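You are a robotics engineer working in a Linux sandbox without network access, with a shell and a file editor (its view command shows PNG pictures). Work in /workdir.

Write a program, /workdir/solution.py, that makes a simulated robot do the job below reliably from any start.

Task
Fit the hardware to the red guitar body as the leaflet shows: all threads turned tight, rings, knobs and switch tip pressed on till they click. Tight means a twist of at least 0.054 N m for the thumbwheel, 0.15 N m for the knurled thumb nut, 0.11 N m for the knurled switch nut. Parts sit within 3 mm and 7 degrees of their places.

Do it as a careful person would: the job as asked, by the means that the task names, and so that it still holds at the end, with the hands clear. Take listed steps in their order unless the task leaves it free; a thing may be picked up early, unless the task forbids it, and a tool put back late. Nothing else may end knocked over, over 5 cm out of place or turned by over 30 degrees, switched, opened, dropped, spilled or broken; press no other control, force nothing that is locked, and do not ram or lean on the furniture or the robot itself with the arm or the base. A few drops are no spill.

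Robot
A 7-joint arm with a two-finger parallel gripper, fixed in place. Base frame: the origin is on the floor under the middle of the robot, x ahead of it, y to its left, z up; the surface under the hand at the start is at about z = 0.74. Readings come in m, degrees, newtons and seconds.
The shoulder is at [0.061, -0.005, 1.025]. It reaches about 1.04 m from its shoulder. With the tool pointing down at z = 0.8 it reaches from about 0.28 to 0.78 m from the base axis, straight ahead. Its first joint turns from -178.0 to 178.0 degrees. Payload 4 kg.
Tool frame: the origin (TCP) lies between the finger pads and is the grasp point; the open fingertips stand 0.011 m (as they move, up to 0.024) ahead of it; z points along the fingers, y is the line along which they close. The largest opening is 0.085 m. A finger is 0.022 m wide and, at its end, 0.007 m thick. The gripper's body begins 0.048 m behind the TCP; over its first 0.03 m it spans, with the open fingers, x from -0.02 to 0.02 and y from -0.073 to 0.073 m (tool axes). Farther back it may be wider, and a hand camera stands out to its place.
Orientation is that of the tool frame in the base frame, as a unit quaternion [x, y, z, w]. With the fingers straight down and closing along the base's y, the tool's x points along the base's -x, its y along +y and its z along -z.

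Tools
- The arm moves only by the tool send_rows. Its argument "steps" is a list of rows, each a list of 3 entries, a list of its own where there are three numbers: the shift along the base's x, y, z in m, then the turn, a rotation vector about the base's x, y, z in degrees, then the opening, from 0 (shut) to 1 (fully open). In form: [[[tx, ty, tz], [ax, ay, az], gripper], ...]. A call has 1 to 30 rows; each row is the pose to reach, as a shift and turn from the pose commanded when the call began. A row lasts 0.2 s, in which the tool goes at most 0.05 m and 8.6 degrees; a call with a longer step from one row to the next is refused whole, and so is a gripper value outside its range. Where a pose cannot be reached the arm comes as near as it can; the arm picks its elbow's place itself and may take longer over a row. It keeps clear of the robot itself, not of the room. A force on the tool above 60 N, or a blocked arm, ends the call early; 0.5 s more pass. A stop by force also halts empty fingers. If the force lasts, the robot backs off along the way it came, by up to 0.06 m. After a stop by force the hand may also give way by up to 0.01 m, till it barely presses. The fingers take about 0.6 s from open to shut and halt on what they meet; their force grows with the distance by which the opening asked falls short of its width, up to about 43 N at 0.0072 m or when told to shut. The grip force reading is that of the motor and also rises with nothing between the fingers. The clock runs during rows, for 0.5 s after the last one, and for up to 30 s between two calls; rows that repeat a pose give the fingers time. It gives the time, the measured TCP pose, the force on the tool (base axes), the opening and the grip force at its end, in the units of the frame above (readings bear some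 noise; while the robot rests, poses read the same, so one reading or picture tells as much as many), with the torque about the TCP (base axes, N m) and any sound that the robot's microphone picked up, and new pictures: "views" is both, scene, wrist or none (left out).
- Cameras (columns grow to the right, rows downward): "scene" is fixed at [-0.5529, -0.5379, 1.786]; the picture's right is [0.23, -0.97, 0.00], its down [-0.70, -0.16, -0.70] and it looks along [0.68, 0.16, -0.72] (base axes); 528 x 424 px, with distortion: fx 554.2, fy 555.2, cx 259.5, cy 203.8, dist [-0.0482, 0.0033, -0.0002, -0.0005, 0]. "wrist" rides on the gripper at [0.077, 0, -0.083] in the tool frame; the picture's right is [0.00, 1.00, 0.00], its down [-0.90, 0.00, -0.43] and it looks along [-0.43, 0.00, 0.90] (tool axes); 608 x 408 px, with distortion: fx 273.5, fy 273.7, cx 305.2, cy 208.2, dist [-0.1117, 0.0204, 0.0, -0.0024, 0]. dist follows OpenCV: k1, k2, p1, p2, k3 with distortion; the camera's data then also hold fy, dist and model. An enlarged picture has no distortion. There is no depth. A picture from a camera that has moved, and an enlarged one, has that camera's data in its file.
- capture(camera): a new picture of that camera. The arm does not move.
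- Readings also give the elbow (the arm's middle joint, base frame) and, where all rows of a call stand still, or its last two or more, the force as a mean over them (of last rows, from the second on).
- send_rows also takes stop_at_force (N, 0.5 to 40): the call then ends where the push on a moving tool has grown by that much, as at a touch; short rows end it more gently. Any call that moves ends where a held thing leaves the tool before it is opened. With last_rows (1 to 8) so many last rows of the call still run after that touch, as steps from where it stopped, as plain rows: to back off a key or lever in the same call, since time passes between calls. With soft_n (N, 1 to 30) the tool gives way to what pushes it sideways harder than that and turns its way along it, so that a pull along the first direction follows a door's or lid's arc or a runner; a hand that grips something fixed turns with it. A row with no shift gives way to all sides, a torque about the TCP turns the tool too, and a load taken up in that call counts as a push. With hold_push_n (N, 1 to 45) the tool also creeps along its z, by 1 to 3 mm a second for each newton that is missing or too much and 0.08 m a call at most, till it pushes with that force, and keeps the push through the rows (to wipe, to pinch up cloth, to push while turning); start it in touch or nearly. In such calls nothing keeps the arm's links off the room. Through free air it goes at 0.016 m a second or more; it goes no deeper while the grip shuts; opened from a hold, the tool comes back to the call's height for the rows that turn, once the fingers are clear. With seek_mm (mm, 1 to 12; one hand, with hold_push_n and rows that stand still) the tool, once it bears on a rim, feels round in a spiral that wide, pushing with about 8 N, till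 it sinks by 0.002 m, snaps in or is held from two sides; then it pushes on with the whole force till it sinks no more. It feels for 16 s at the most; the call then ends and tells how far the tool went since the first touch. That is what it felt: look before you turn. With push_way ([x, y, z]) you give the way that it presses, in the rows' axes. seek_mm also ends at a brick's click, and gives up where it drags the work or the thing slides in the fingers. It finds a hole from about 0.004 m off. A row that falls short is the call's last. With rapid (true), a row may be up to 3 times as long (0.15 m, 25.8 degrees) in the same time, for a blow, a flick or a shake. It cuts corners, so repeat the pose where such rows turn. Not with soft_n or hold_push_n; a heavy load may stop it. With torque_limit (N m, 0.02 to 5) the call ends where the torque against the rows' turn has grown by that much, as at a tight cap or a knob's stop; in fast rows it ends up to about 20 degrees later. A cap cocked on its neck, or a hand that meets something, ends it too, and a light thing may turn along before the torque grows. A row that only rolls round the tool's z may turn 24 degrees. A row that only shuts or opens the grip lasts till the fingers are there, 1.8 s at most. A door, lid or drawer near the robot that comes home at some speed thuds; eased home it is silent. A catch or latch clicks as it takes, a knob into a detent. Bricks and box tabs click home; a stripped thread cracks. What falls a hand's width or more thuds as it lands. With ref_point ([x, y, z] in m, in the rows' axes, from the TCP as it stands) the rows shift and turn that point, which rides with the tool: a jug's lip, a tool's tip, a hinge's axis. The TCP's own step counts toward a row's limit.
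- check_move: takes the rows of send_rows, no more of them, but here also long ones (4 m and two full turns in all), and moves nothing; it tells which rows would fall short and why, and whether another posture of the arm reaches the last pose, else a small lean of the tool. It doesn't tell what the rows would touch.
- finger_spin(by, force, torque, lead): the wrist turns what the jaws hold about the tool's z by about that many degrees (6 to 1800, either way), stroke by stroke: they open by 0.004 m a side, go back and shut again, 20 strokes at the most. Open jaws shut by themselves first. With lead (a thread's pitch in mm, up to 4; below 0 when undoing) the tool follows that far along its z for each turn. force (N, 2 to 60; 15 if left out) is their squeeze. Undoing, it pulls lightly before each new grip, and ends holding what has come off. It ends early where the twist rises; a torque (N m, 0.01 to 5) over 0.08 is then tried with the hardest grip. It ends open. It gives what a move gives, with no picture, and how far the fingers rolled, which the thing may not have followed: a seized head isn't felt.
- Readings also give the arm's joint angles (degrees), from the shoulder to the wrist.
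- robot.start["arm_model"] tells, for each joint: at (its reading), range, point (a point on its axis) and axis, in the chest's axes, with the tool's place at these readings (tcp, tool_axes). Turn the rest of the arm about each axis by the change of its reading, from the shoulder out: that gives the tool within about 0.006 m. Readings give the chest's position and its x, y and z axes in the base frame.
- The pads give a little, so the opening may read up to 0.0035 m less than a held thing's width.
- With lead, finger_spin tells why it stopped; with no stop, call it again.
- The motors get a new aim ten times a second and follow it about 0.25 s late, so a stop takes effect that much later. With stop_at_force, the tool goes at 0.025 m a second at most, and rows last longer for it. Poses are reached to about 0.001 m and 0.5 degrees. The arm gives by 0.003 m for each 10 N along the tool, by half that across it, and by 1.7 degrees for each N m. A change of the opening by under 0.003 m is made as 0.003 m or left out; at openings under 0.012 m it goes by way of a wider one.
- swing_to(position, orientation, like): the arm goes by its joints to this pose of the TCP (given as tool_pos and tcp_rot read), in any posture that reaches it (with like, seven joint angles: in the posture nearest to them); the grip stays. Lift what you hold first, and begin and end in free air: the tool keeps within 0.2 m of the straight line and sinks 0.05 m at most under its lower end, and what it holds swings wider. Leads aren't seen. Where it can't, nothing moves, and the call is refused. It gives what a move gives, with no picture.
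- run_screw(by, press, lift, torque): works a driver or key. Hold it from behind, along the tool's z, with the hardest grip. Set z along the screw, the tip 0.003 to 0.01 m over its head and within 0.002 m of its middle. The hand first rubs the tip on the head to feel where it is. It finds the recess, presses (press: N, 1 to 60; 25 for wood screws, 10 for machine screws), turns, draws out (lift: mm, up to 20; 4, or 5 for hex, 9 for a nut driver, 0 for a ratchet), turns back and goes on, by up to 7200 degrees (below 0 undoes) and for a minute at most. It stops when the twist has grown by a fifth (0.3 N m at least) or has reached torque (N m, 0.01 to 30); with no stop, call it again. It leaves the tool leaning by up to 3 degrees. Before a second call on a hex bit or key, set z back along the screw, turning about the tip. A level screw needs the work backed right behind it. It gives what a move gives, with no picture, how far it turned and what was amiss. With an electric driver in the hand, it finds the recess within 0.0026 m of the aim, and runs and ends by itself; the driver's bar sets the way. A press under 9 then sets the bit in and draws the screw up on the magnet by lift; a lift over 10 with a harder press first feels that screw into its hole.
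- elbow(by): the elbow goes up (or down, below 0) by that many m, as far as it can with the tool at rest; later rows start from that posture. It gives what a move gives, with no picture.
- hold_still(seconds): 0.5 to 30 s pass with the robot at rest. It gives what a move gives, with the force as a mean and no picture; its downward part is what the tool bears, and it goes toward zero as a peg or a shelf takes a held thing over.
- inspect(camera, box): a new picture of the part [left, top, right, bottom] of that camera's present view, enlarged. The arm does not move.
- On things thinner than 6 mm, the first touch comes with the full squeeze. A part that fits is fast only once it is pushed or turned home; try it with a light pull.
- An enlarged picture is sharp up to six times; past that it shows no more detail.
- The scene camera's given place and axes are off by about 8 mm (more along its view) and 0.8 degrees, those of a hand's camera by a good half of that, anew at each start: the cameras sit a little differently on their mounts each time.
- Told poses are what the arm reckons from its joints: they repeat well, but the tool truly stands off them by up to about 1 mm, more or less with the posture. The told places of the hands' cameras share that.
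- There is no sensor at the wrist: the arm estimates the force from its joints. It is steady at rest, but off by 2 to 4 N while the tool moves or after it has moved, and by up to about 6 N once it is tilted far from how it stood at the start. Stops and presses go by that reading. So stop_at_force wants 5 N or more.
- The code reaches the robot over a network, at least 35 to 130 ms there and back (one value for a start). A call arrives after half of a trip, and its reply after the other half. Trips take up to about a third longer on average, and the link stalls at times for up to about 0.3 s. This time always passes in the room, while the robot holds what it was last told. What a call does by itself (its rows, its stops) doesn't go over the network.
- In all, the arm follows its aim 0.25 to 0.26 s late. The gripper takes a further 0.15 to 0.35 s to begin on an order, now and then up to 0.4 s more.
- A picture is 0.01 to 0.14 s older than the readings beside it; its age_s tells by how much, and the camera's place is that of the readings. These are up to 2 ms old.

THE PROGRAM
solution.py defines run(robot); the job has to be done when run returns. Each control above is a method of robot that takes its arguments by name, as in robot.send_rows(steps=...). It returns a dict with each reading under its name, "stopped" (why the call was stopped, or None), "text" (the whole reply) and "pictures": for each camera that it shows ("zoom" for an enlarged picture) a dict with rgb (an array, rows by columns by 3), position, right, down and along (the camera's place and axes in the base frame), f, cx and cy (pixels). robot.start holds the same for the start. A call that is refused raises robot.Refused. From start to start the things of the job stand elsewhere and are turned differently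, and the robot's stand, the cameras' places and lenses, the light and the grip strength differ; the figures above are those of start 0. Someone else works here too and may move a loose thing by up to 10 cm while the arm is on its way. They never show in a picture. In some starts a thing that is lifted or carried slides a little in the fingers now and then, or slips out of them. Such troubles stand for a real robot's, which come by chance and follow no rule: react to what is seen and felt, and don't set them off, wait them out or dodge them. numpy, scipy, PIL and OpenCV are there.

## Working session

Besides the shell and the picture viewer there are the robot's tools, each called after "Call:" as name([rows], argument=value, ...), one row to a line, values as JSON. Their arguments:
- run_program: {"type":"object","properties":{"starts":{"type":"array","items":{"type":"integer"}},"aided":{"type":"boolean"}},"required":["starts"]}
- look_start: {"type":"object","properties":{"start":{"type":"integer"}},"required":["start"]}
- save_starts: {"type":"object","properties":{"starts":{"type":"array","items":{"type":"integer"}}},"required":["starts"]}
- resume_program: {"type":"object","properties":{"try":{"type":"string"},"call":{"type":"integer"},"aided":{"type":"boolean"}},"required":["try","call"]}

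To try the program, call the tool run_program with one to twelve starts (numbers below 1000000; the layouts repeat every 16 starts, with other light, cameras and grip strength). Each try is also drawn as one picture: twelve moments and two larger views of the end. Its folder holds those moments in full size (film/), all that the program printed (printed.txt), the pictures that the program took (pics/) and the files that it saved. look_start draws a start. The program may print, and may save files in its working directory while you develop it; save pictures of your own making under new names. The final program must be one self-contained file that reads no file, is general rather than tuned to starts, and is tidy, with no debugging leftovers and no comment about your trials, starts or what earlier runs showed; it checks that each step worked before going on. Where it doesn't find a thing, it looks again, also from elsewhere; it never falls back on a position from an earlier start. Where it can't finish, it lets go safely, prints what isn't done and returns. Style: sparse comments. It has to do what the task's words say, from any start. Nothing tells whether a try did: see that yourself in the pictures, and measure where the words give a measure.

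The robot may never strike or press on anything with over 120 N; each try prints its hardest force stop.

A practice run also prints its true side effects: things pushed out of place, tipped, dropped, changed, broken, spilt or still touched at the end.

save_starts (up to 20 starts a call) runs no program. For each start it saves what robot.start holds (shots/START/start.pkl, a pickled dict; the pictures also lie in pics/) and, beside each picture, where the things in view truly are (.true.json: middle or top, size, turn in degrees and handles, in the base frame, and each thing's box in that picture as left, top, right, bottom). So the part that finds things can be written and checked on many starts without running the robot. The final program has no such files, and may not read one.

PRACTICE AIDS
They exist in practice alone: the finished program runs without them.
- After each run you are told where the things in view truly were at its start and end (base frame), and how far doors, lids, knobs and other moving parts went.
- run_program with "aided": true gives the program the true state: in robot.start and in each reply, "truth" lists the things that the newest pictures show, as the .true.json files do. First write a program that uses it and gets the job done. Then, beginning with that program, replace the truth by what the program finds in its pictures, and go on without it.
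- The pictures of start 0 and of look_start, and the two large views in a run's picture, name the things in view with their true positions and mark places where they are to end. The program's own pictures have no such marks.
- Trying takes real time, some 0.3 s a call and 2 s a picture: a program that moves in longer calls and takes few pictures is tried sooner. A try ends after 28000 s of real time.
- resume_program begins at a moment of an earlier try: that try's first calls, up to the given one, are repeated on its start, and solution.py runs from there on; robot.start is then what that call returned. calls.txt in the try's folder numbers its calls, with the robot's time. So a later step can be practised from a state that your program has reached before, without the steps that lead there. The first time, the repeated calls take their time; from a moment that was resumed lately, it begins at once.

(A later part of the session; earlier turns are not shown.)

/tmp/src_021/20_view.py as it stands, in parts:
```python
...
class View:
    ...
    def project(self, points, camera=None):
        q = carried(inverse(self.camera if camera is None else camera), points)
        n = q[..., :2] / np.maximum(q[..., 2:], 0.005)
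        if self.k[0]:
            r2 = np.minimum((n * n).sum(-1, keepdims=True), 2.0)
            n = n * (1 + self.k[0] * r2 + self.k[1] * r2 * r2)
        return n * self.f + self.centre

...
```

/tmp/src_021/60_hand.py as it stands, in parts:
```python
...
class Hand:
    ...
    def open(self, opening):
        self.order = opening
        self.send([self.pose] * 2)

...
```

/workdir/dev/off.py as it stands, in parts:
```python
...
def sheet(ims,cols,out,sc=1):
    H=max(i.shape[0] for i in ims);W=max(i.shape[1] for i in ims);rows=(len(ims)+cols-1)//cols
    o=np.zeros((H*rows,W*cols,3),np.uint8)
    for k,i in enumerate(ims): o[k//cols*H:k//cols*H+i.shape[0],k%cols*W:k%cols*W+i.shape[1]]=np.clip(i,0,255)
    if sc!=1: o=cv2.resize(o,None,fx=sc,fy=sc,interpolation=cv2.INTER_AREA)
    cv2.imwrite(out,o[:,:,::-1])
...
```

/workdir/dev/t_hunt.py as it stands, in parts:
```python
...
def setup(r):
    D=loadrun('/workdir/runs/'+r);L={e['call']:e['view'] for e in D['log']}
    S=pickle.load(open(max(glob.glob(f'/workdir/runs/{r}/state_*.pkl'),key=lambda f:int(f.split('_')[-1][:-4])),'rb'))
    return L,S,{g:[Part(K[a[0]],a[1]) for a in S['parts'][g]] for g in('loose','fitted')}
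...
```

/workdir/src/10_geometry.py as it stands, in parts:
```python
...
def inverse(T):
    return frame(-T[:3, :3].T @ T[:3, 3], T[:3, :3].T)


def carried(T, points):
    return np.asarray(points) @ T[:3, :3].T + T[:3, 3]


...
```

```bash
cd /workdir && cat src/60_hand.py src/70_grips.py src/80_bench.py
```

```text
# ---------------------------------------------------------------- the arm

FULL_OPENING = 0.085
ARM_GIVE = 0.0003


class Hand:
    """Moves the tool and takes pictures with its camera."""

    def __init__(self, robot):
        self.robot, self.reply = robot, robot.start
        self.order = robot.start["grip_width"]
        self.mount = NOMINAL_MOUNT
        self.lens = robot.start["pictures"]["wrist"]
        self.offsets = []
        self.clicked = False
        model = robot.start["arm_model"]
        shoulder, elbow, wrist = (np.array(model["point"][i]) for i in (1, 3, 5))
        self.shoulder = np.r_[model["point"][0][:2], shoulder[2]] + robot.start["chest position"]
        self.links = [np.linalg.norm(v) for v in (elbow - shoulder, wrist - elbow, model["tcp"] - wrist)]

    @property
    def pose(self):
        return frame(self.reply["tool_pos"], Rotation.from_quat(self.reply["tcp_rot"]).as_matrix())

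    @property
    def width(self):
        return self.reply["grip_width"]

    def bearing(self, p):
        return heading(p - self.shoulder)

    def wrist(self, T):
        return T[:3, 3] - self.links[2] * T[:3, 2] - self.shoulder

    def joints(self, T):
        """Joint angles for a pose with the elbow up, or None where it is out of comfortable reach."""
        upper, fore, _ = self.links
        w = self.wrist(T)
        d = np.linalg.norm(w)
        if not 0.27 < d < upper + fore - 0.008 or np.hypot(w[0], w[1]) < 0.17:
            return None
        bend = np.degrees(np.arccos((d * d - upper ** 2 - fore ** 2) / (2 * upper * fore)))
        raised = np.degrees(np.arccos(w[2] / d) - np.arccos((d * d + upper ** 2 - fore ** 2) / (2 * d * upper)))
        R = ((about(2, heading(w)) @ about(1, raised + bend)).T @ T @ about(2, 180))[:3, :3]
        roll, pitch, spin = heading(R[:, 2]), np.degrees(np.arccos(R[2, 2])), heading(R[2] * (-1, 1, 1))
        if abs(roll) > 130 or not 12 < pitch < 111 or abs(spin) > 155:
            return None
        return [heading(w), raised, 0.0, bend, -roll, pitch, -spin]

    def within_reach(self, T):
        """The pose, drawn toward the shoulder if need be."""
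        w = self.wrist(T)
        room = np.sqrt(max((sum(self.links[:2]) - 0.007) ** 2 - w[2] ** 2, 0.01))
        excess = max(0.0, np.hypot(w[0], w[1]) - room)
        return frame(-excess * unit(w * (1, 1, 0))) @ T

    def ask(self, control, **arguments):
        try:
            self.reply = getattr(self.robot, control)(**arguments)
        except self.robot.Refused as refusal:
            raise Setback(f"the robot refused a move: {refusal}") from None
        self.clicked |= "snap" in str(self.reply.get("heard"))
        return self.reply["stopped"]

    def send(self, poses, openings=None, **options):
        now = self.pose
        grips = np.clip(np.divide(openings or [self.order] * len(poses), FULL_OPENING), 0, 1)
        rows = [[(T[:3, 3] - now[:3, 3]).tolist(), np.degrees(rotvec(T @ inverse(now))).tolist(), float(grip)]
                for T, grip in zip(poses, grips)]
        return self.ask("send_rows", steps=rows, **options)

    def line(self, goal, step=0.03, rest=1, **options):
        """Goes straight to a nearby pose."""
        now = self.pose
        shift, turn = goal[:3, 3] - now[:3, 3], rotvec(goal @ inverse(now))
        n = int(min(30 - rest, 1 + max(np.linalg.norm(shift) / step, np.degrees(np.linalg.norm(turn)) / 8)))
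        poses = [frame(now[:3, 3] + shift * s, rotation(turn * s) @ now[:3, :3]) for s in np.arange(1, n + 1) / n]
        return self.send(poses + poses[-1:] * rest, **options)

    def settle(self, goal):
        """Goes to a nearby pose and makes up for what the arm falls short of it."""
        self.line(goal, 0.01, rest=3)
        if apart(self.pose, goal) > 0.0002 or np.linalg.norm(rotvec(goal @ inverse(self.pose))) > 0.004:
            self.line(goal, rest=3)

    def unload(self):
        """Takes back what the arm has given under a push."""
        push = self.reply["wrist_force"][2]
        if push > 3.5:
            self.send([lifted(self.pose, (push - 1.5) * ARM_GIVE)] * 2)

    def lower(self, goal, force=7):
        """Creeps down to a pose till something is touched; tells how far above it the tool is."""
        self.line(goal, 0.001, stop_at_force=force)
        self.unload()
        return self.pose[2, 3] - goal[2, 3]

    def push(self, force, **options):
        self.send([self.pose] * 10, hold_push_n=force, push_way=[0, 0, -1], **options)
        self.unload()

    def stroke(self, degrees, shut, torque=None):
        """Grips, turns clockwise about the tool's axis and opens; turns back unless a torque was to end it."""
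        turns = [self.pose @ about(2, a) for a in np.linspace(0, degrees, 13)]
        there = turns + turns[-1:] * 2
        if torque:
            self.send(there, [shut] * len(there), torque_limit=torque)
            self.open(self.order)
        else:
            self.send(there + turns[::-1], [shut] * len(there) + [self.order] * len(turns))

    def unwound(self, T):
        """Position, lean and yaw of a pose, the yaw counted the way the wrist can turn."""
        lean = arc(-UP, T[:3, 2])
        bearing = self.bearing(T[:3, 3])
        yaw = bearing + wrapped(heading(rotation(-lean) @ T[:3, 0]) - bearing)
        return np.r_[T[:3, 3], np.degrees(lean[:2]), yaw]

    def path(self, waypoints):
        """Poses a row apart from the first waypoint to the last."""
        states = [self.unwound(T) for T in waypoints]
        poses = [waypoints[0]]
        for a, b in zip(states, states[1:]):
            turn = np.linalg.norm(b[3:5] - a[3:5]) + abs(b[5] - a[5])
            n = int(1 + max(np.linalg.norm(b[:3] - a[:3]) / 0.025, turn / 7.5))
            for s in np.linspace(a, b, n + 1)[1:]:
                lean = rotation(np.radians([s[3], s[4], 0]))
                poses.append(self.within_reach(frame(s[:3], lean @ pointing(s[:3], s[5])[:3, :3])))
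        return poses[:-1] + waypoints[-1:]

    def follow(self, waypoints):
        """Goes through free air by way of the given poses."""
        poses = [self.pose]
        for T in waypoints:
            poses += self.path([poses[-1], T])[1:]
        for i in range(1, len(poses), 22):
            rows = poses[i:i + 22]
            if self.send(rows) or apart(self.pose, rows[-1]) > 0.015:
                raise Setback(f"the arm was held up on its way ({self.reply['stopped']})")

    def swing(self, T):
        """Goes to a pose by the joints, ending with the elbow up."""
        self.ask("swing_to", position=T[:3, 3].tolist(), like=[float(a) for a in self.joints(T)],
                 orientation=Rotation.from_matrix(T[:3, :3]).as_quat().tolist())

    def open(self, opening):
        self.order = opening
        self.send([self.pose] * 2)

    def wrap(self, picture):
        camera = told_pose(picture)
        tool = camera @ inverse(NOMINAL_MOUNT)
        self.offsets.append(tool[:3, 3] - self.reply["tool_pos"])
        tool[:3, 3] = self.reply["tool_pos"] + (self.offsets[-1] - np.mean(self.offsets, 0)) / 2
        return View(picture, tool @ self.mount, tool, self.width)

    def zoom(self, centre, half):
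        """The enlarged picture round a pixel of the hand camera."""
        size = np.array(self.lens["rgb"].shape[1::-1])
        half = np.clip(half, size / 12, size / 2)
        centre = np.clip(centre, half, size - half)
        corners = np.r_[centre - half, centre + half].round()
        return self.robot.inspect(camera="wrist", box=[int(c) for c in corners])["pictures"]["zoom"]

    def look(self, points):
        """A view that takes in the given points."""
        uv = View(self.lens, self.pose @ self.mount).project(np.asarray(points))
        return self.wrap(self.zoom((uv.min(0) + uv.max(0)) / 2, np.ptp(uv, axis=0) / 2))

    def aimed(self, target, distance, yaw, lean):
        """A pose whose camera faces the target, leaning or turned otherwise where the reach asks for it."""
        outward = wrapped(self.bearing(target) - yaw)
        changes = sorted(product(np.linspace(0, 1, 5), range(-30, 56, 5)), key=lambda c: abs(c[1]) + 30 * c[0])
        for share, more in changes:
            T = pointing((0, 0, 0), yaw + share * outward, np.clip(lean + more, -25, 55))
            camera = T @ self.mount
            T[:3, 3] = target - distance * camera[:3, 2] - camera[:3, 3]
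            if self.joints(T):
                return T
        raise Setback("the camera cannot be brought there")


# ---------------------------------------------------------------- grips

class Hold:
    """Two opposite faces to pinch (mm): their distance, top, and how far down the pads should and must reach.

    From a final hold the part can be fitted, with the fingers leaning by up to slant degrees.
    """

    def __init__(self, width, top, bite, least, way=None, at=(0, 0), final=True, slant=0):
        self.width, self.top, self.bite, self.least = np.multiply([width, top, bite, least], MM)
        self.way, self.at, self.final, self.slant = way, np.r_[at, 0] * MM, final, slant


def spread_along(width, top, bite, least, offset):
    return [Hold(width, top, bite, least, 0, (0, y), final=False) for y in (0, -offset, offset)]


HOLDS = {
    WHEEL: [Hold(18, 5, 5.5, 2.8)],
    THUMB_NUT: [Hold(21, 10, 7.5, 4)],
    SWITCH_NUT: [Hold(19, 6.5, 5.5, 3.5)],
    WASHER: [Hold(36, 2, 6, 1.4, slant=40)],
    KNOB: [Hold(25, 13, 10.5, 6)],
    TIP: [Hold(9.2, 13.6, 10, 7)],
    PAD: [Hold(37.5, 8, 6, 5, 0), Hold(69.5, 8, 6.5, 5, 90, final=False)] + spread_along(37.5, 8, 7, 5, 18),
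    PICKUP: [Hold(38, 21.5, 8.2, 7, 0), Hold(70, 21.5, 16, 8, 90, final=False)] + spread_along(38, 21.5, 16, 8, 15),
    RING: [Hold(48, 7, 5.5, 4.5, 0)] + spread_along(48, 7, 6, 3, 24)
    + [Hold(8.3, 7, 6, 3, 90, (0, y), final=False) for y in (-39.7, 39.7)],
    TAILPIECE: [Hold(18.4, 14.5, 12.5, 10, 0), Hold(58.2, 14.5, 6, 5, 90, final=False)]
    + spread_along(18.4, 14.5, 13, 9, 16),
    BRIDGE: [Hold(12, 10, 8, 5, 0)] + spread_along(12, 10, 9, 5, 24),
    GUARD: [Hold(45.5, 2.5, 6, 1.8, 80, (22, -0.8), slant=40), Hold(45.5, 2.5, 6, 1.8, 85, (0, 2), final=False),
            Hold(41, 2.5, 6, 1.8, 85, (-20, 4), final=False)],
}
LYING_TIP = [Hold(9.2, 9, 8.5, 7, 90, (1, 0)), Hold(9.2, 9, 8.5, 7, 90, (-1, 0), final=False),
             Hold(17, 9, 8.5, 7, 0, final=False)]
LEANS = (0, 10, 20, 30, 38, 46, 54, 60, 64, -15, -30)


Grip = namedtuple("Grip", "tool held width opening bite cost final")


def pinch(base, hold, yaw, lean, roll):
    """The tool pose that puts the pads' lowest corners as far down the hold as they should go."""
    T = pointing((0, 0, 0), yaw, lean)
    slope = np.tan(np.radians(abs(lean) + 0.01))
    side = np.copysign(1, lean)
    corner = carried(T, [-0.011 * side, 0, fingertip(hold.width)])
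    back = side * min(0.011 * np.cos(np.radians(lean)), 0.0015 * (1 / slope - slope))
    ahead = about(2, yaw)[:3, 0]
    T[:3, 3] = -corner - back * ahead
    return base @ frame(hold.at + UP * (hold.top - hold.bite), rotation(ahead * np.radians(roll))) @ T


def grips(part, relief, hand, awkward=False):
    """The ways to take hold of a part where it lies, the best first; awkward ones turn it as the jaws close."""
    lying = tilt_of(part.pose) > 60
    base = part.pose @ inverse(part.kind.lying) if lying else part.pose
    outward = hand.bearing(part.middle)
    found = []
    for hold in LYING_TIP if lying else HOLDS[part.kind]:
        skews = (0, -13, 13, -25, 25, -35, 35) if awkward and hold.way is not None else (0,)
        rolls = (0, -11, 11) if awkward and 0.005 < hold.top and hold.width < 0.03 else (0,)
        if hold.way is None:
            yaws = outward - heading(base[:3, 0]) + np.arange(-150, 151, 3 if awkward else 10)
        else:
            yaws = (hold.way + 90, hold.way - 90)
        for yaw, skew, lean, roll in product(yaws, skews, LEANS, rolls):
            span = hold.width / np.cos(np.radians(skew)) + 0.022 * np.tan(np.radians(abs(skew)))
            tool = pinch(base, hold, yaw + skew, lean, roll)
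            if (span > FULL_OPENING - 0.005 or tilt_of(tool) > 65 or abs(tool[2, 1]) > 0.3
                    or not hand.joints(lifted(tool, 0.01))):
                continue
            for gap, margin, penalty in ((0.011, 3, 0), (0.008, 2, 1), (0.005, 1, 3)):
                opening = min(span + gap, FULL_OPENING)
                rise = max(0.0, relief.intrusion(tool, (hold.width, opening), margin) + 0.0004)
                if hold.bite - rise >= hold.least and relief.gap(tool, opening) > (4 * margin - 2) * MM:
                    cost = (penalty + 2 * rise / hold.bite + tilt_of(tool) / 20 + 8 * abs(tool[2, 1]) + abs(skew) / 6
                            + abs(wrapped(heading(tool[:3, 0]) - outward)) / 120 + np.linalg.norm(hold.at) * 40)
                    held = inverse(lifted(pinch(base, hold, yaw, lean, 0), rise)) @ part.pose
                    upright = held[2, 2] < -0.78 if lying else abs(lean) <= hold.slant
                    final = hold.final and upright and not (skew or roll)
                    found.append(Grip(lifted(tool, rise), held, hold.width, opening, hold.bite - rise,
                                      cost + 7 * (not final), final))
                    break
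    if found or awkward:
        return sorted(found, key=lambda grip: grip.cost)
    return grips(part, relief, hand, awkward=True)


# ---------------------------------------------------------------- looking round and moving about

class Bench:
    """Knows where things are, and moves the hand among them."""

    def __init__(self, robot):
        self.robot, self.hand = robot, Hand(robot)
        self.body, self.leaflet = None, (-0.3, 0.27)
        self.loose, self.fitted, self.held = [], [], None
        self.grip = self.last_seen = None

    @property
    def table(self):
        return lifted(self.body, -BODY_HEIGHT)

    @property
    def load(self):
        return carried(self.held.pose, self.held.kind.corners) if self.held else np.zeros((0, 3))

    @property
    def known(self):
        return self.loose + self.fitted + ([self.held] if self.held else [])

    @property
    def missing(self):
        return [kind for kind in KINDS if sum(part.kind is kind for part in self.known) < kind.count]

    def relief(self, without=None):
        return Relief(self.body, self.leaflet, [part for part in self.loose + self.fitted if part is not without])

    def floor_under(self, part):
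        heights = Relief(self.body, self.leaflet, self.fitted).heights(carried(part.pose, part.kind.corners), 0)
        return float(np.percentile(heights, 60, method="lower"))

    def lost(self, part, why):
        """Forgets a part, to be looked for round where it was, and gives the setback to raise."""
        self.last_seen = self.hand.pose[:3, 3] if part is self.held else part.middle
        self.loose = [other for other in self.loose if other is not part]
        self.held = None
        return Setback(f"the {part.kind.name} {why}")

    def spot_body(self):
        """The body's rough pose, seen from above where the scene camera shows it or else from other places."""
        hand, scene = self.hand, self.robot.start["pictures"]["scene"]
        spots = [carried(rough_body(View(scene, told_pose(scene)))[1], [-0.02, -0.03, 0])]
        for spot in spots + [carried(about(2, a), [0.48, 0, TABLE_Z + BODY_HEIGHT]) for a in (0, -45, -90, 45, 90)]:
            hand.swing(hand.aimed(spot, 0.42, hand.bearing(spot), 25.5))
            score, body = rough_body(hand.wrap(hand.zoom(np.zeros(2), np.full(2, np.inf))))
            if score > 0.45:
                return body
        raise Defeat("the guitar body is nowhere to be seen")

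    def find_body(self):
        """Measures the body's pose and the hand camera's mount from all round."""
        hand, body = self.hand, self.spot_body()
        views, poses = [], []
        for x, distance, yaw, lean in [(0, 0.26, 0, 10), (-0.09, 0.25, 80, 0), (0.09, 0.25, 80, 5),
                                       (-0.09, 0.25, -80, 5), (0.09, 0.25, -80, 0), (0, 0.21, 0, -5)]:
            hand.follow([hand.aimed(carried(body, [x, 0, 0]), distance, heading(body[:3, 1]) + yaw, lean)])
            view = hand.look(carried(body, padded(box([-0.065, 0.065], [-0.036, 0.036], [0]), 0.012 if views else 0.03)))
            score, pose = locate_body(view, body)
            if score > 0.45:
                if not views:
                    body = level(np.r_[pose[:2, 3], body[2, 3]], heading(pose[:3, 0]))
                views.append(view)
                poses.append(pose)
        if len(views) < 4:
            raise Setback("the body's cavities are not seen")
        mount, body, error = calibrate(views, poses)
        if error > 0.6 * MM:
            raise Setback("the views of the body disagree")
        hand.mount, self.body = mount, body

    def overlook(self, target, tiles, half):
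        """Views of tiles of the table from a pose above them."""
        self.travel(target)
        return [self.hand.look(carried(self.table, box([x - half[0], x + half[0]], [y - half[1], y + half[1]], [0])))
                for x, y in tiles]

    def survey(self):
        """Finds the loose parts and their rests beside the body and in front of it."""
        self.hand.order = FULL_OPENING
        found, sides = [], []
        for x, y, lean in ((-0.345, 0.06, 25.5), (-0.015, -0.19, 12), (0.315, 0.06, 25.5)):
            above = self.hand.aimed(carried(self.table, [x, y, 0]), 0.42, heading(self.body[:3, 1]), lean)
            if y > 0:
                views = self.overlook(above, [(x, y + shift) for shift in (-0.18, 0, 0.18)], (0.15, 0.1))
                found += sightings(views, KINDS + RESTS, self.table @ frame([x, y, 0]), (0.13, 0.27))
                sides += views
            else:
                views = self.overlook(above, [(x - 0.12, -0.16), (x + 0.12, -0.16)], (0.14, 0.09))
                found += sightings(views, KINDS + RESTS, self.table @ frame([x, -0.16, 0]), (0.21, 0.045))
        self.leaflet = leaflet_sides(sides, self.table)
        self.loose = sifted(found)

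    def scan(self, x, y, yaw):
        """Looks for the missing parts round a place, on the table and on the body."""
        half = (0.125, 0.125)
        above = self.viewpoint(carried(self.table, [x, y, 0]), 0.36, yaw, 22)
        views = self.overlook(above, [(x, y - 0.06), (x, y + 0.06)], (0.14, 0.08))
        for view in views:
            view.screens = [(part.kind.shape, part.pose) for part in self.fitted]
        found = []
        for surface in [self.table] + [self.body] * bool(abs(x + 0.02) < 0.33):
            found += [part for part in sightings(views, self.missing, surface @ frame([x, y, 0]), half, 0.06)
                      if abs(self.floor_under(part) - surface[2, 3]) < 0.022]
        self.loose += sifted(found, self.known)

    def search(self, kind):
        """Looks where a part was last seen, then all over the table from several sides."""
        self.hand.order = FULL_OPENING
        places = [(x, y) for y in (-0.09, 0.1) for x in (-0.36, -0.14, 0.08, 0.31)] + [(-0.36, 0.27), (0.31, 0.27)]
        if self.last_seen is not None:
            near = tuple(carried(inverse(self.body), self.last_seen)[:2])
            places = [near] + sorted(places, key=lambda place: np.hypot(*np.subtract(place, near)))
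        for yaw, place in product((0, 70, -70), places):
            self.scan(*place, yaw)
            if kind not in self.missing:
                return
        raise Defeat(f"a {kind.name} is nowhere to be seen")

    def headroom(self, relief, tool):
        """By how much a pose must rise for the hand and its load to be well clear."""
        need = relief.intrusion(tool, [max(self.hand.order, self.hand.width)], 6)
        if self.held:
            need = max(need, relief.depth(carried(tool, self.load), 6))
        return max(0.0, need + 0.008)

    def travel(self, goal):
        """Goes to a pose, low over what is in the way and round the leaflet."""
        hand, relief, load = self.hand, self.relief(), self.load
        opening = max(hand.order, hand.width)

        def detour(T):
            x, y, _ = carried(relief.back, T[:3, 3])
            side = min(0, self.leaflet[0] - 0.13 - x) if x < 0 else max(0, self.leaflet[1] + 0.13 - x)
            aside = frame(self.body[:3, 0] * side * (y > 0.15)) @ T
            return [aside, frame(-self.body[:3, 1] * max(0, y - 0.04)) @ aside]

        def raised(poses):
            need = np.array([self.headroom(relief, T) for T in poses])
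            s = np.cumsum([0] + [np.linalg.norm((a - b)[:2, 3]) + 0.003 for a, b in zip(poses, poses[1:])])
            z = np.array([T[2, 3] for T in poses])
            slack = (np.abs(s[:, None] - s) - 0.02).clip(0) + 1.0 * (need == 0)
            rise = ((z + need - slack).max(1) - z).clip(0)
            return [hand.within_reach(lifted(T, h)) for T, h in zip(poses, rise)]
        start = hand.pose
        out, back = detour(start), detour(goal)
        wanted = min([0.015] + [relief.gap(T, opening, load) - 0.002 for T in (start, goal)])
        routes = []
        for way in ([], [out[1], back[1]], out + back[::-1]):
            poses = raised(hand.path([start] + way + [goal]))
            routes.append((min(wanted, *(relief.gap(T, opening, load) for T in poses)), poses))
            if routes[-1][0] >= wanted:
                break
        gap, poses = max(routes, key=lambda route: route[0])
        if gap < min(wanted, 0) - 0.003:
            raise Setback("there is no way round the leaflet")
        hand.follow(poses + [goal, goal])

    def view_of(self, pose, kind, margin=0.008):
        return self.hand.look(padded(carried(pose, kind.corners), margin))

    def viewpoint(self, target, distance, yaw, lean):
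        """A free pose from which to see the target."""
        relief, hand = self.relief(), self.hand
        for back, turn in product((0, 0.04, 0.09, 0.16), (0, -30, 30, -60, 60)):
            T = hand.aimed(target, distance + back, hand.bearing(target) + yaw + turn, lean)
            if relief.gap(T, hand.order) > 0.015 and relief.intrusion(T, [hand.order], 6) < -0.01:
                return T
        raise Setback("there is no room to look from")
```

```bash
cd /workdir && cat src/85_handling.py src/87_fitting.py src/90_run.py
```

```text
# ---------------------------------------------------------------- picking up and setting down

class Handler(Bench):
    """Picks parts up and lays them down."""

    def watch(self, part):
        """Corrects a loose part's pose from a close look."""
        view = self.view_of(part.pose, part.kind)
        view.screens = [(other.kind.shape, other.pose) for other in self.fitted]
        part.views = part.views[-2:] + [view]
        pose = fit_part(part.views, part.kind, part.pose, self.floor_under(part), 0.06)
        upright = frame(UP * part.kind.height / 2, pose[:3, :3].T)
        pose = refine([view], part.kind.shape, pose, (0.6, 0.6, 0.01, 0.01, 0.01, 0.01), upright)
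        if support([view], part.kind.shape, pose) < 0.5:
            raise self.lost(part, "is not where it was")
        part.pose = pose

    def approach(self, part):
        """Comes close to a part, looking on the way, till the best grip holds good."""
        hand = self.hand
        part.views = []
        if part.kind in (WHEEL, WASHER):
            for yaw in (-60, 60):
                self.travel(self.viewpoint(part.middle, 0.2, yaw, -5))
                self.watch(part)
        for looks in range(5):
            grip = next(iter(grips(part, self.relief(part), hand)), None)
            if grip is None:
                raise self.lost(part, "cannot be gripped where it seems to lie")
            start = grip.tool @ frame(-0.045 * UP)
            if looks and apart(start, hand.pose) < 0.008 and np.linalg.norm(rotvec(start @ inverse(hand.pose))) < 0.2:
                break
            hand.order = grip.opening
            self.travel(hand.within_reach(start))
            self.watch(part)
        return grip

    def grasp(self, part, grip):
        hand = self.hand
        hand.order = grip.opening
        hand.line(grip.tool @ frame(-0.028 * UP), rest=2)
        hand.line(grip.tool, 0.003, stop_at_force=8)
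        if apart(hand.pose, grip.tool) > 0.0025:
            hand.line(hand.pose @ frame(-0.04 * UP))
            raise self.lost(part, "has something in the fingers' way")
        if grip.bite < 0.0035:
            hand.lower(lifted(grip.tool, -0.006))
            hand.line(lifted(hand.pose, fingertip(grip.width) - fingertip(grip.opening) - 0.0008))
        elif abs(hand.pose[2, 3] - grip.tool[2, 3]) > 0.0005:
            hand.line(grip.tool, 0.001, rest=2, stop_at_force=8)
        hand.open(max(0.0, grip.width - 0.009))
        if not -0.004 < hand.width - grip.width < 0.003:
            self.let_go(0.012)
            raise self.lost(part, "was not gripped")
        self.loose.remove(part)
        part.pose = inverse(hand.pose) @ grip.tool @ grip.held
        self.held, self.grip = part, grip
        hand.line(hand.within_reach(lifted(hand.pose, 0.016)), 0.006)
        self.feel_hold()

    def feel_hold(self):
        if self.held and self.hand.width < min(self.hand.order + 0.002, self.grip.width - 0.004):
            raise self.lost(self.held, "has slipped out of the fingers")

    def check_hold(self):
        """Measures how the part sits between the fingers; a small shift is likelier than a slip."""
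        self.feel_hold()
        part, shape = self.held, self.held.kind.shape
        view = self.view_of(self.hand.pose @ part.pose, part.kind, 0.006)
        axes = frame(UP * part.kind.height / 2, part.pose[:3, :3].T)
        before = view.tool @ part.pose
        still, slid = (refine([view], shape, before, spread, axes)
                       for spread in ((0.5, 0.3, 0.01, 0.01, 0.01, 0.5), (2, 0.3, 2, 2, 6, 2)))
        scores = [support([view], shape, fit) for fit in (still, slid)]
        if max(scores) < 0.5:
            self.grip = self.grip._replace(final=False)
            raise Setback(f"the {part.kind.name} sits askew in the fingers")
        margin = 0.12 if apart(still, before) < 0.0009 else -0.02
        part.pose = inverse(view.tool) @ (slid if scores[1] > scores[0] + margin else still)

    def let_go(self, gap=0.008, back=0.03):
        hand = self.hand
        self.held = None
        hand.open(min(hand.width + gap, FULL_OPENING))
        hand.line(hand.within_reach(hand.pose @ frame(-back * UP)), 0.01)

    def strain(self, relief, tool, gap):
        """How awkward it is to let go at a pose, and by how much the fingers must stay above it."""
        hand = self.hand
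        joints = hand.joints(lifted(tool, 0.035)) and hand.joints(tool)
        if not joints or relief.gap(tool, hand.width + gap, self.load) < 0.01:
            return np.inf, 0.0
        rise = max(0.0, relief.intrusion(tool, (hand.width, hand.width + gap), 2))
        return rise / 0.002 + abs(joints[6]) / 70 + abs(joints[4]) / 90, rise

    def resting_places(self):
        """Poses on the body's free top for the held part, the easiest first."""
        part, relief, places = self.held, self.relief(), []
        for at, yaw in product(FREE_PATCHES, range(0, 360, 15)):
            pose = self.body @ level(np.r_[at, 0] * MM, yaw) @ part.kind.lying
            rim = carried(pose, part.kind.corners * (1.1, 1.1, 1))
            if np.abs(np.r_[relief.heights(rim, 0), relief.heights(rim, 4)] - self.body[2, 3]).max() < MM:
                cost, rise = self.strain(relief, pose @ inverse(part.pose), 0.012)
                if cost < np.inf and rise < 0.005:
                    places.append((cost, pose, rise))
        return [place[1:] for place in sorted(places, key=lambda place: place[0])]

    def set_aside(self):
        """Lays the held part on the body where it can be taken in a better grip."""
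        hand, relief, part = self.hand, self.relief(), self.held
        places = self.resting_places()
        if not places:
            raise Setback(f"there is no place to lay the {part.kind.name} down")
        pose, rise = next((place for place in places if any(
            grip.final and grip.cost < 6 for grip in grips(Part(part.kind, place[0]), relief, hand))), places[0])
        tool = pose @ inverse(part.pose)
        self.travel(lifted(tool, rise + 0.012))
        self.feel_hold()
        hand.lower(lifted(tool, rise - 0.001))
        self.let_go(0.01)
        part.pose = pose
        self.loose.append(part)


# ---------------------------------------------------------------- the job

Thread = namedtuple("Thread", "pitch turns floor recess torque")


class Job:
    """A part's place on the body, with the heights (mm) of its foot when seated and of the fitting's top."""

    def __init__(self, name, kind, at, seat, entry, thread=None, press=False):
        self.name, self.kind, self.at, self.thread, self.press = name, kind, at, thread, press
        self.seat, self.depth = level(np.r_[at, seat] * MM), (entry - seat) * MM


JOBS = ([Job("thumbwheel", WHEEL, at, 3.1, 19.1, Thread(0.7, 3, 0, 0, 0.14)) for at in POSTS]
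        + [Job("switch washer", WASHER, SWITCH, 0, 21), Job("tailpiece", TAILPIECE, (-133, 0), 2.1, 21.1),
           Job("switch nut", SWITCH_NUT, SWITCH, 2, 21, Thread(1.0, 6, 2, 0, 0.2))]
        + [Job("thumb nut", THUMB_NUT, at, 10, 21.1, Thread(1.25, 6, 17, 5, 0.25)) for at in STUDS]
        + [Job("pad", PAD, at, -20, 0) for at in CAVITIES]
        + [Job(f"{colour} pickup", PICKUP, at, -12, 0) for colour, at in zip(("black", "silver"), CAVITIES)]
        + [Job("ring", RING, at, 0, 10, press=True) for at in CAVITIES]
        + [Job("pickguard", GUARD, (48.8, -73.3), 7, 13.2), Job("bridge", BRIDGE, (-89, 0), 8.1, 19.1),
           Job("switch tip", TIP, SWITCH, 12, 21, press=True)]
        + [Job(f"{colour} knob", KNOB, at, 2.3, 12.2, press=True)
           for colour, at in zip(("black", "black", "gold", "gold"), POTS)])
STROKE = 280


class Fitter(Handler):
    """Fits the parts one by one."""
    begun = None

    def choose(self, job):
        """The easiest part to take among those that suit; the dark ones of a kind are fitted first."""
        while job.kind in self.missing:
            self.search(job.kind)
        wanted = sum(other.name == job.name for other in JOBS[len(self.fitted):])
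        parts = sorted((part for part in self.loose if part.kind is job.kind), key=lambda part: part.colour[0])
        for part in parts:
            if apart(part.pose, self.body @ job.seat) < job.kind.radius + job.depth:
                return part
        return min(parts[:wanted], key=lambda p: min([g.cost for g in grips(p, self.relief(p), self.hand)] + [99]))

    def fetch(self, job):
        """Ends with a suitable part in a grip in which it can be fitted."""
        for _ in range(4):
            if not self.held:
                part = self.choose(job)
                self.grasp(part, self.approach(part))
            if self.grip.final:
                return
            self.set_aside()
        raise Setback(f"the {job.name} cannot be taken upright")

    def sight_body(self, at):
        """The body's pose as the fittings near a place show it from here."""
        def near(p):
            return np.hypot(*np.subtract(p, at)) < 60
        solids = sum((FITTINGS[place] for place in FITTINGS if near(place)), [])
        solids += [Solid(circle(job.kind.width / MM, *job.at), *(job.seat[2, 3] + np.r_[0, job.kind.height]) / MM)
                   for job in JOBS[:len(self.fitted)] if job.thread and near(job.at)]
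        shape = Shape(solids, [rim for place, rim in RIMS.items() if near(place)])
        points = np.vstack([solid.corners for solid in shape.solids] + [p for p, _ in shape.marks])
        view = self.hand.look(carried(self.body, padded(points, 0.006)))
        view.screens = [(part.kind.shape, part.pose) for part in self.fitted] + [
            (self.held.kind.shape, view.tool @ self.held.pose)]
        body = refine([view], shape, self.body, (0.6, 0.6, 0.01, 0.01, 0.01, 0.01), frame(np.r_[at, 0] * MM))
        return body if support([view], shape, body) > 0.45 else self.body

    def insert(self, job):
        """Lowers the held part onto its fitting as far as it or the fingers will go; gives its seat."""
        hand, relief, part = self.hand, self.relief(), self.held

        def tool(body, turn, height=0.0):
            return lifted(body @ job.seat @ about(2, turn) @ inverse(part.pose), height)
        cost, turn = min((self.strain(relief, tool(self.body, turn), 0.008)[0], turn)
                         for turn in range(0, 360, 10 if job.kind is TIP else job.kind.period or 10))
        if cost == np.inf:
            self.grip = self.grip._replace(final=False)
            raise Setback(f"the {job.name} cannot be brought to its place in this grip")
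        above = tool(self.body, turn, job.depth + 0.014)
        aside = (-0.02, 0, 0) if job.kind.radius < 0.015 else (-0.03, job.kind.width / 2 + 0.018, 0)
        aside = frame(carried(level((0, 0, 0), heading(above[:3, 0])), aside)) @ above
        headroom = max(self.headroom(relief, T) for T in hand.path([aside, above]))
        self.travel(lifted(aside, headroom))
        self.check_hold()
        body = self.sight_body(job.at)
        hand.line(tool(body, turn, job.depth + 0.014 + headroom))
        hand.settle(tool(body, turn, job.depth + 0.002))
        rise = max(-0.001, relief.intrusion(tool(body, turn), (hand.width, hand.width + 0.006)) + 0.0008)
        play = job.thread.pitch * job.thread.turns * MM if job.thread else 0.0015 * job.press
        enough = min(max(rise, play) + 0.002, job.depth - 0.001)
        hand.clicked = False
        height = rise + hand.lower(tool(body, turn, rise))
        for _ in range(3):
            if height > enough and job.kind is not PAD:
                hand.push(9, seek_mm=3)
                height = rise + hand.pose[2, 3] - tool(body, turn, rise)[2, 3]
        self.feel_hold()
        if height > enough and job.kind is not PAD:
            hand.line(tool(body, turn, job.depth + 0.01), 0.005)
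            raise Setback(f"the {job.name} did not go on")
        return body @ job.seat @ about(2, turn)

    def feel_floor(self, job, seat):
        """The TCP's place on a nut's axis at which the gripping fingertips would touch what lies round it."""
        hand = self.hand
        floor = np.r_[seat[:2, 3], self.body[2, 3] + job.thread.floor * MM + fingertip(hand.order)]
        yaw = min((heading(self.body[:3, 0]) + a for a in (0, 180)),
                  key=lambda yaw: abs(wrapped(yaw - hand.bearing(floor) - 90)))
        hand.follow([pointing(floor + UP * 0.016, yaw)])
        hand.settle(pointing(floor + UP * 0.003, yaw))
        if hand.lower(pointing(floor - UP * 0.005, yaw)) > 0.0065:
            raise Setback(f"something lies beside the {job.name}")
        floor[2] = hand.pose[2, 3] + fingertip(job.kind.width) - fingertip(hand.order)
        hand.line(pointing(floor + UP * 0.0015, yaw))
        return floor

    def wring(self, job, floor):
        """Tries the nut twice with its torque, the fingers as deep beside it as they go; tells whether it is tight."""
        hand, thread = self.hand, job.thread
        opening, yaw = hand.order, heading(self.body[:3, 1]) + 10
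        above = floor + UP * 0.0008 + self.body[:3, 1] * np.copysign(0.003, job.at[1]) * bool(thread.recess)
        hand.follow([pointing(floor + UP * 0.0015, yaw), pointing(above, yaw)])
        for _ in range(2):
            hand.settle(pointing(above - UP * thread.recess * MM, yaw))
            tight = "rose to the torque" in str(hand.ask("finger_spin", by=20, torque=thread.torque, lead=0.05))
            hand.open(opening)
            if not tight:
                break
        hand.line(lifted(hand.pose, (thread.recess + 1) * MM), 0.01)
        return tight

    def tighten(self, job, seat):
        """Runs a nut down its thread with the fingertips just clear of what lies round it, and turns it tight."""
        hand, thread = self.hand, job.thread
        hand.order = job.kind.width + 0.007
        floor = self.feel_floor(job, seat)
        start = heading(hand.pose[:3, 0]) + STROKE / 2 - hand.reply["joint angles"][6]
        shut = job.kind.width - 0.003
        hand.settle(pointing(floor + UP * (thread.pitch * STROKE / 360 + 0.5) * MM, start))
        for _ in range(360 * thread.turns // STROKE):
            hand.stroke(STROKE, shut)
        for _ in range(7):
            hand.follow([pointing(floor + UP * 0.0015, start)])
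            hand.settle(pointing(floor + UP * 0.0009, start))
            hand.stroke(STROKE, shut, thread.torque + 0.06)
            tight = self.wring(job, floor)
            if tight:
                break
        hand.line(lifted(hand.pose, 0.035), 0.01)
        hand.ask("elbow", by=0.2)
        if not tight:
            raise Setback(f"the {job.name} does not come tight")

    def press_on(self):
        for force in (25, 38):
            if not self.hand.clicked:
                self.hand.lower(lifted(self.hand.pose, -(force + 10) * ARM_GIVE - 0.004), force)
        if not self.hand.clicked:
            self.hand.push(45)

    def touch(self, job, seat):
        """Sets the fingertips on a placed part; gives the tool's pose where it would be seated."""
        hand = self.hand
        hand.order = 0.041 * (job.kind is RING)
        tool = pointing(carried(seat, UP * job.kind.height) + UP * fingertip(hand.order), heading(self.body[:3, 1]))
        above = lifted(tool, max(0.025, job.depth + 0.008))
        self.travel(above)
        hand.settle(lifted(above, -0.006))
        hand.lower(lifted(tool, -0.004))
        return tool

    def press(self, job, seat):
        """Presses a part home with the fingertips."""
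        tool = self.touch(job, seat)
        self.press_on()
        self.hand.line(lifted(tool, 0.035), 0.01)
        if not self.hand.clicked:
            raise Setback(f"the {job.name} did not click")

    def tamp(self, job, seat):
        """Whether a pad is felt on its cavity's floor, after a push if need be."""
        hand, tool = self.hand, self.touch(job, seat)
        if hand.pose[2, 3] > tool[2, 3] + 0.0012:
            hand.lower(lifted(tool, -0.004), 15)
        error = hand.pose[2, 3] - tool[2, 3]
        hand.line(lifted(tool, 0.045), 0.01)
        return abs(error) < 0.002

    def sits(self, job, seat, leeway=0.0):
        """Whether the part is seen on its seat, or at most leeway above it."""
        for yaw in (0, 50, -50):
            if yaw:
                self.travel(self.viewpoint(seat[:3, 3], 0.19, yaw, 0))
            view = self.view_of(seat, job.kind, 0.012)
            view.screens = [(part.kind.shape, part.pose) for part in self.fitted] + [(CAVITY_WALLS, self.body)]
            pose = refine([view], job.kind.shape, lifted(seat, leeway / 2), (0.4, 0.4, 2.5, 1, 1, 0.5))
            x, y, z = carried(inverse(seat), pose[:3, 3])
            if (support([view], job.kind.shape, pose) > 0.5 and np.hypot(x, y) < 0.0025
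                    and -0.003 < z < leeway + 0.0025 and tilt_of(pose) < 5):
                return True
        return False

    def fit(self, job):
        hand = self.hand
        if self.begun is None:
            self.fetch(job)
            self.begun = self.insert(job)
            if job.press and tilt_of(hand.pose) < 10:
                self.press_on()
            self.let_go(0.007)
        seat = self.begun
        if job.thread:
            self.tighten(job, seat)
        elif job.press and not hand.clicked and self.sits(job, seat, 0.005):
            self.press(job, seat)
        seated = self.tamp(job, seat) if job.kind is PAD else self.sits(job, seat)
        self.begun = None
        if not seated or job.press and not hand.clicked:
            raise self.lost(Part(job.kind, seat), "is not in its place")
        self.fitted.append(Part(job.kind, seat))

    def recover(self):
        """Comes free after a setback."""
        hand = self.hand
        hand.unload()
        try:
            self.feel_hold()
        except Setback as setback:
            print(f"Setback: {setback}.")
        hand.line(hand.within_reach(lifted(hand.pose, 0.01 if self.held else 0.03)), 0.01)

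    def persist(self, step, *arguments):
        """Repeats a step after setbacks."""
        for _ in range(10):
            try:
                return step(*arguments)
            except Setback as setback:
                print(f"Setback: {setback}.")
                self.recover()
        raise Defeat("too many setbacks in a row")

    def withdraw(self):
        """Lays down what is still held and takes the hand away."""
        hand = self.hand
        if self.held:
            try:
                self.set_aside()
            except Setback:
                hand.line(lifted(hand.pose, -0.15), 0.005, stop_at_force=7)
                self.let_go()
        hand.line(hand.within_reach(lifted(hand.pose, 0.08)))


def run(robot):
    fitter = Fitter(robot)
    try:
        fitter.persist(fitter.find_body)
        fitter.persist(fitter.survey)
        for job in JOBS:
            fitter.persist(fitter.fit, job)
    except (Defeat, Setback) as trouble:
        print(f"Giving up: {trouble}.")
    try:
        fitter.withdraw()
    except Setback as trouble:
        print(f"The hand could not be withdrawn: {trouble}.")
    left = JOBS[len(fitter.fitted):]
    print("Not fitted: " + ", ".join(job.name for job in left) if left else "All the hardware is fitted.")
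```

```bash
cd /workdir && cat dev/devtools.py dev/e10.py dev/t_hunt.py dev/off.py dev/mkres.py dev/sum.sh dev/p.sh dev/sub.py mk.sh
```

```text
import pickle, time as _time, traceback as _tb, sys as _sys
LOG=[];VERBOSE=[1];CALLS=[0];FITS=[]
np.set_printoptions(precision=1,suppress=True,linewidth=200)
def keep(tag, view, **k):
    LOG.append(dict(tag=tag,call=CALLS[0],pic=dict(rgb=view.rgb,f=view.f,cx=view.centre[0],cy=view.centre[1],dist=view.k),camera=view.camera,tool=view.tool,opening=view.opening,**k))
def dump(**k):
    pickle.dump(dict(log=LOG,**k),open('log.pkl','wb'))
KNOWN={'clock','tool_pos','tcp_rot','wrist_force','torque','grip_width','grip_force','joint angles','elbow','chest position','chest axes','stopped','text','pictures','truth','arm_model','stops so far'}
class Traced:
    def __init__(s,r):
        s.r=r;s.start=r.start;s.Refused=r.Refused;s.bench=None
        if 'STATE' in globals():
            s.start=dict(r.start);s.start['arm_model']=STATE['arm_model'];CALLS[0]=STATE['call']
            s.start['pictures']=dict(wrist=dict(STATE['lens'],rgb=np.zeros((408,608,3),np.uint8)))
            if 'tool_pos' not in s.start: s.start.update(STATE['reply'])
    def __getattr__(s,n):
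        f=getattr(s.r,n)
        def g(**k):
            r=f(**k);CALLS[0]+=1
            x={a:v for a,v in r.items() if a not in KNOWN and not a.startswith(('joints allow','stopped in','mean f')) and n!='elbow'}
            if n not in('inspect','elbow') and (VERBOSE[0]>1 or VERBOSE[0] and (r.get('stopped') or x or n not in('send_rows','swing_to') or len(k)>1 and n=='send_rows')):
                b=s.bench.body if s.bench and s.bench.body is not None else np.eye(4)
                print(f"   #{CALLS[0]} {n[:4]} {' '.join(f'{a[:6]}={v}' for a,v in k.items() if a not in('steps','push_way','position','like','orientation'))} p{carried(inverse(b),r['tool_pos'])*1e3} F{np.array(r['wrist_force'])} w{r['grip_width']*1e3:.1f} j7={r['joint angles'][6]:.0f}",(r['stopped'] or '').replace('stopped in ','').replace('the force on the tool changed by as much as was asked','touch').split(';')[0][:70],x or '')
            return r
        return g
def rel(b,P):
    Q=inverse(b)@P;return f"{Q[:3,3]*1e3} rot{np.degrees(rotvec(Q))}"
def state(f):
    return dict(call=CALLS[0],arm_model=f.robot.start['arm_model'],lens={k:v for k,v in f.hand.lens.items() if k!='rgb'},reply={k:v for k,v in f.hand.reply.items() if k not in('pictures','truth')},body=f.body,mount=f.hand.mount,leaflet=f.leaflet,order=f.hand.order,offsets=f.hand.offsets,
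      parts={g:[(p.kind.name,p.pose,getattr(p,'colour',None),getattr(p,'score',1)) for p in L if p] for g,L in(('loose',f.loose),('fitted',f.fitted),('held',[f.held]))})
def restore(f,S):
    K={k.name:k for k in KINDS+RESTS}
    f.body,f.hand.mount,f.leaflet,f.hand.order,f.hand.offsets=S['body'],S['mount'],S['leaflet'],S['order'],S['offsets']
    def mk(n,P,c,s):
        p=Part(K[n],P,[]);p.colour,p.score=c,s;return p
    f.loose,f.fitted,held=([mk(*a) for a in S['parts'][g]] for g in('loose','fitted','held'));f.held=held[0] if held else None
def mark(f,name):
    pickle.dump(state(f),open(f'state_{CALLS[0]}.pkl','wb'));print(f'== {name} at call {CALLS[0]} t={f.hand.reply["clock"]:.0f}')
_look=Hand.look
def _l(s,p):
    v=_look(s,p);keep('look',v,by=_sys._getframe(2).f_code.co_name);return v
Hand.look=_l
_support=support
def support(views,shape,pose):
    r=_support(views,shape,pose);FITS.append((r,pose));del FITS[:-4];return r
def _wrap(name,show,before=lambda s,a:None):
    g=getattr(Fitter,name)
    def h(s,*a,**k):
        b=before(s,a)
        try: r=g(s,*a,**k)
        except Setback:
            print(f' [{CALLS[0]}] {name} FAILED sup',[round(float(x),2) for x,_ in FITS[-2:]]);raise
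        print(f' [{CALLS[0]}] {name}',show(s,a,r,b));return r
    setattr(Fitter,name,h)
_wrap('watch',lambda s,a,r,b:f"{rel(s.table,a[0].pose)} sup {FITS[-1][0]:.2f}")
_wrap('approach',lambda s,a,r,b:f"{a[0].kind.name} final={r.final} cost={r.cost:.1f} tilt={tilt_of(r.tool):.0f} width={r.width*1e3:.0f} open={r.opening*1e3:.0f} held={r.held[:3,3]*1e3}")
_wrap('grasp',lambda s,a,r,b:f"w={s.hand.width*1e3:.1f} g={s.hand.reply['grip_force']:.0f}")
_wrap('set_aside',lambda s,a,r,b:rel(s.body,s.loose[-1].pose))
_wrap('scan',lambda s,a,r,b:f"{np.array(a)*[1e3,1e3,1]} found {[(p.kind.name,rel(s.table,p.pose),round(float(p.score),2)) for p in s.loose[b:]]}",lambda s,a:len(s.loose))
_wrap('sight_body',lambda s,a,r,b:f"{(carried(inverse(s.body)@FITS[-1][1],np.r_[a[0],0]*MM)*1e3-np.r_[a[0],0])[:2]} sup {FITS[-1][0]:.2f}")
_wrap('check_hold',lambda s,a,r,b:f"shift {(s.held.pose-b)[:3,3]*1e3} rot {np.degrees(rotvec(s.held.pose@inverse(b)))} sup {FITS[-2][0]:.2f} {FITS[-1][0]:.2f} w={s.hand.width*1e3:.1f}",lambda s,a:s.held.pose.copy())
_wrap('insert',lambda s,a,r,b:'foot '+rel(r,s.hand.pose@s.held.pose))
_wrap('tamp',lambda s,a,r,b:r)
_wrap('sits',lambda s,a,r,b:f"{r} {rel(a[1],FITS[-1][1])} sup {FITS[-1][0]:.2f}")
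_rough=rough_body
def rough_body(v):
    r=_rough(v);print('rough',round(float(r[0]),2));return r
_loc=locate_body
def locate_body(*a):
    r=_loc(*a);print('loc',round(float(r[0]),2),end=' ');return r
_cal=calibrate
def calibrate(*a):
    r=_cal(*a);print('cal',round(r[2]*1e3,2));return r
def run(robot):
    R=Traced(robot);f=Fitter(R);R.bench=f;hand=f.hand
    try:
        if 'STATE' in globals(): restore(f,STATE)
        else:
            f.persist(f.find_body);f.persist(f.survey);print([(p.kind.name,round(float(p.score),2)) for p in f.loose],f.leaflet,'MISSING',[k.name for k in f.missing]);mark(f,'surveyed')
        for job in JOBS[len(f.fitted):]:
            print('=====',job.name,job.at)
            f.persist(f.fit,job);mark(f,'done')
    except Exception: _tb.print_exc(file=_sys.stdout)
    try:
        f.withdraw()
        for x in (-.11,.06):
            hand.order=.085;f.travel(hand.aimed(carried(f.body,[x,0,0]),.3,heading(f.body[:3,1]),15));hand.look(carried(f.body,box([x-.1,x+.1],[-.13,.13],[0])))
    except Exception: _tb.print_exc(file=_sys.stdout)
    dump()
    print(' '*3000);print('FITTED',len(f.fitted))
exec(open('/workdir/dev/off.py').read())
K={k.name:k for k in KINDS+RESTS}
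def setup(r):
    D=loadrun('/workdir/runs/'+r);L={e['call']:e['view'] for e in D['log']}
    S=pickle.load(open(max(glob.glob(f'/workdir/runs/{r}/state_*.pkl'),key=lambda f:int(f.split('_')[-1][:-4])),'rb'))
    return L,S,{g:[Part(K[a[0]],a[1]) for a in S['parts'][g]] for g in('loose','fitted')}
ims=[]
for r,kind,at,calls in (('021_start5',RING,(-45,0),(510,513,519,517)),('021_start11',TAILPIECE,(-280,80),(172,174,175,177))):
    L,S,P=setup(r);body=S['body'];c=carried(body,[at[0]*MM,at[1]*MM,0 if kind is RING else -.046])
    parts=[p for p in P['loose']+P['fitted'] if p.kind is not kind]
    rel=Relief(body,S['leaflet'],parts);known=[(p.kind.shape,p.pose) for p in parts]+[(Shape(sum(FITTINGS.values(),[]),RIMS.values()),body)]
    views=[L[x] for x in calls];t=time.time()
    p=tumbled(views,kind,c,.06,rel,known)
    print(r,time.time()-t,p and (p.score,(inverse(body)@p.pose)[:3,3]*1e3,tilt_of(p.pose),p.middle,p.colour))
    if p: ims+=[overlay(v,[(kind.shape,p.pose)]) for v in views[:3]]
sheet(ims,3,'/workdir/v/a.png',.75)
import glob,pickle,time,sys,os
exec(''.join(open(f).read() for f in sorted(glob.glob('/workdir/src/*.py'))))
np.set_printoptions(precision=2,suppress=True,linewidth=170)
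def loadrun(d):
    D=pickle.load(open(d+'/log.pkl','rb'))
    for e in D['log']:
        e['view']=View(e['pic'],e['camera'],e['tool'],e['opening'])
    return D
def survey_dir(s): return sorted(glob.glob(f'/workdir/runs/0[01][890]_start{s}'))[-1]
def sheet(ims,cols,out,sc=1):
    H=max(i.shape[0] for i in ims);W=max(i.shape[1] for i in ims);rows=(len(ims)+cols-1)//cols
    o=np.zeros((H*rows,W*cols,3),np.uint8)
    for k,i in enumerate(ims): o[k//cols*H:k//cols*H+i.shape[0],k%cols*W:k%cols*W+i.shape[1]]=np.clip(i,0,255)
    if sc!=1: o=cv2.resize(o,None,fx=sc,fy=sc,interpolation=cv2.INTER_AREA)
    cv2.imwrite(out,o[:,:,::-1])
def overlay(view,items,colour=(0,255,0)):
    im=np.ascontiguousarray(view.rgb).copy()
    for shape,pose in items:
        p,_=shape.edges(carried(inverse(pose),view.camera[:3,3]));uv=view.project(carried(pose,p))
        for u in uv[view.shows(uv)]: cv2.circle(im,tuple(int(a) for a in np.round(u*16)),10,colour,-1,cv2.LINE_AA,4)
    return im
# usage: mkres.py rundir call exp.py  -> solution.py with STATE embedded
import sys,base64,subprocess
d,c,e=sys.argv[1:4]
b=base64.b64encode(open(f'/workdir/runs/{d}/state_{c}.pkl','rb').read()).decode()
open('/workdir/dev/_state.py','w').write(f"import base64\nSTATE=pickle.loads(base64.b64decode('{b}'))\n")
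subprocess.run(['/workdir/mk.sh','dev/devtools.py','dev/_state.py',e])
#!/bin/bash
# usage: sum.sh RUNPREFIX  -> setbacks per start
for d in /workdir/runs/$1*; do echo "--- $(basename $d) $(grep -c '^== done' $d/printed.txt) done, $(grep '^== ' $d/printed.txt | tail -1 | sed 's/.*t=//') s"
awk '/^=====/{job=$2" "$3" "$4} /^Setback|Error|Defeat:/{print NR": ["job"] "$0} /MISSING/{sub(/.*MISSING/,""); if($0!=" []")print "MISSING"$0}' $d/printed.txt | cut -c1-140 | sed 's/Setback: //' | head -${2:-14}; done
#!/bin/bash
# usage: p.sh RUN_START ranges [width]
sed -n "$2" /workdir/runs/$1/printed.txt | sed -e 's/the twist at the wrist rose to the torque asked for/TIGHT/; s/by=20 //; s/ lead=0.05//; s/fingers rolled/roll/; s/  */ /g; s/\[ /[/g; s/ \]/]/g; s/-0\. /0 /g; s/\. / /g; s/\.\]/]/g; s/send stop_a=/stop/' | cut -c1-${3:-150}
def sub(p,*pairs):
    s=open('/workdir/'+p).read()
    for a,b in pairs:
        assert a in s,(p,a);s=s.replace(a,b)
    open('/workdir/'+p,'w').write(s)
def between(p,a,b,new):
    s=open('/workdir/'+p).read();i=s.index(a);j=s.index(b,i) if b else len(s)
    open('/workdir/'+p,'w').write(s[:i]+new+s[j:])
#!/bin/bash
cd /workdir; cat src/*.py "$@" > solution.py; python3 -c "import ast;ast.parse(open('solution.py').read())"
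```

```bash
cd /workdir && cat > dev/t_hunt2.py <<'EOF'
exec(open('/workdir/dev/t_hunt.py').read().split('ims=[]')[0])
L,S,P=setup('021_start11');body=S['body']
print(carried(inverse(body),[0.621,-0.239,0.755])*1e3)
c=carried(body,[-.28,.08,-.046])
ims=[]
for x in (172,174,175,177):
    v=L[x];print(x,v.rgb.shape,v.f,carried(inverse(body),v.camera[:3,3])*1e3,v.project(np.array([0.621,-0.239,0.755])))
    ims.append(v.rgb)
sheet(ims,2,'/workdir/v/a.png',.8)
EOF
python3 dev/t_hunt2.py
```

```text
[-292.35   82.8   -31.01]
172 (410, 608, 3) 575.0 [-272.98   86.33  313.17] [237.47 263.  ]
174 (410, 608, 3) 548.5 [-367.35  118.64  313.16] [426.13 198.74]
175 (410, 608, 3) 526.8 [-367.35  118.64  313.16] [341.77 361.29]
177 (410, 608, 3) 731.0 [-140.81  120.59  314.28] [-10.51  82.78]
```

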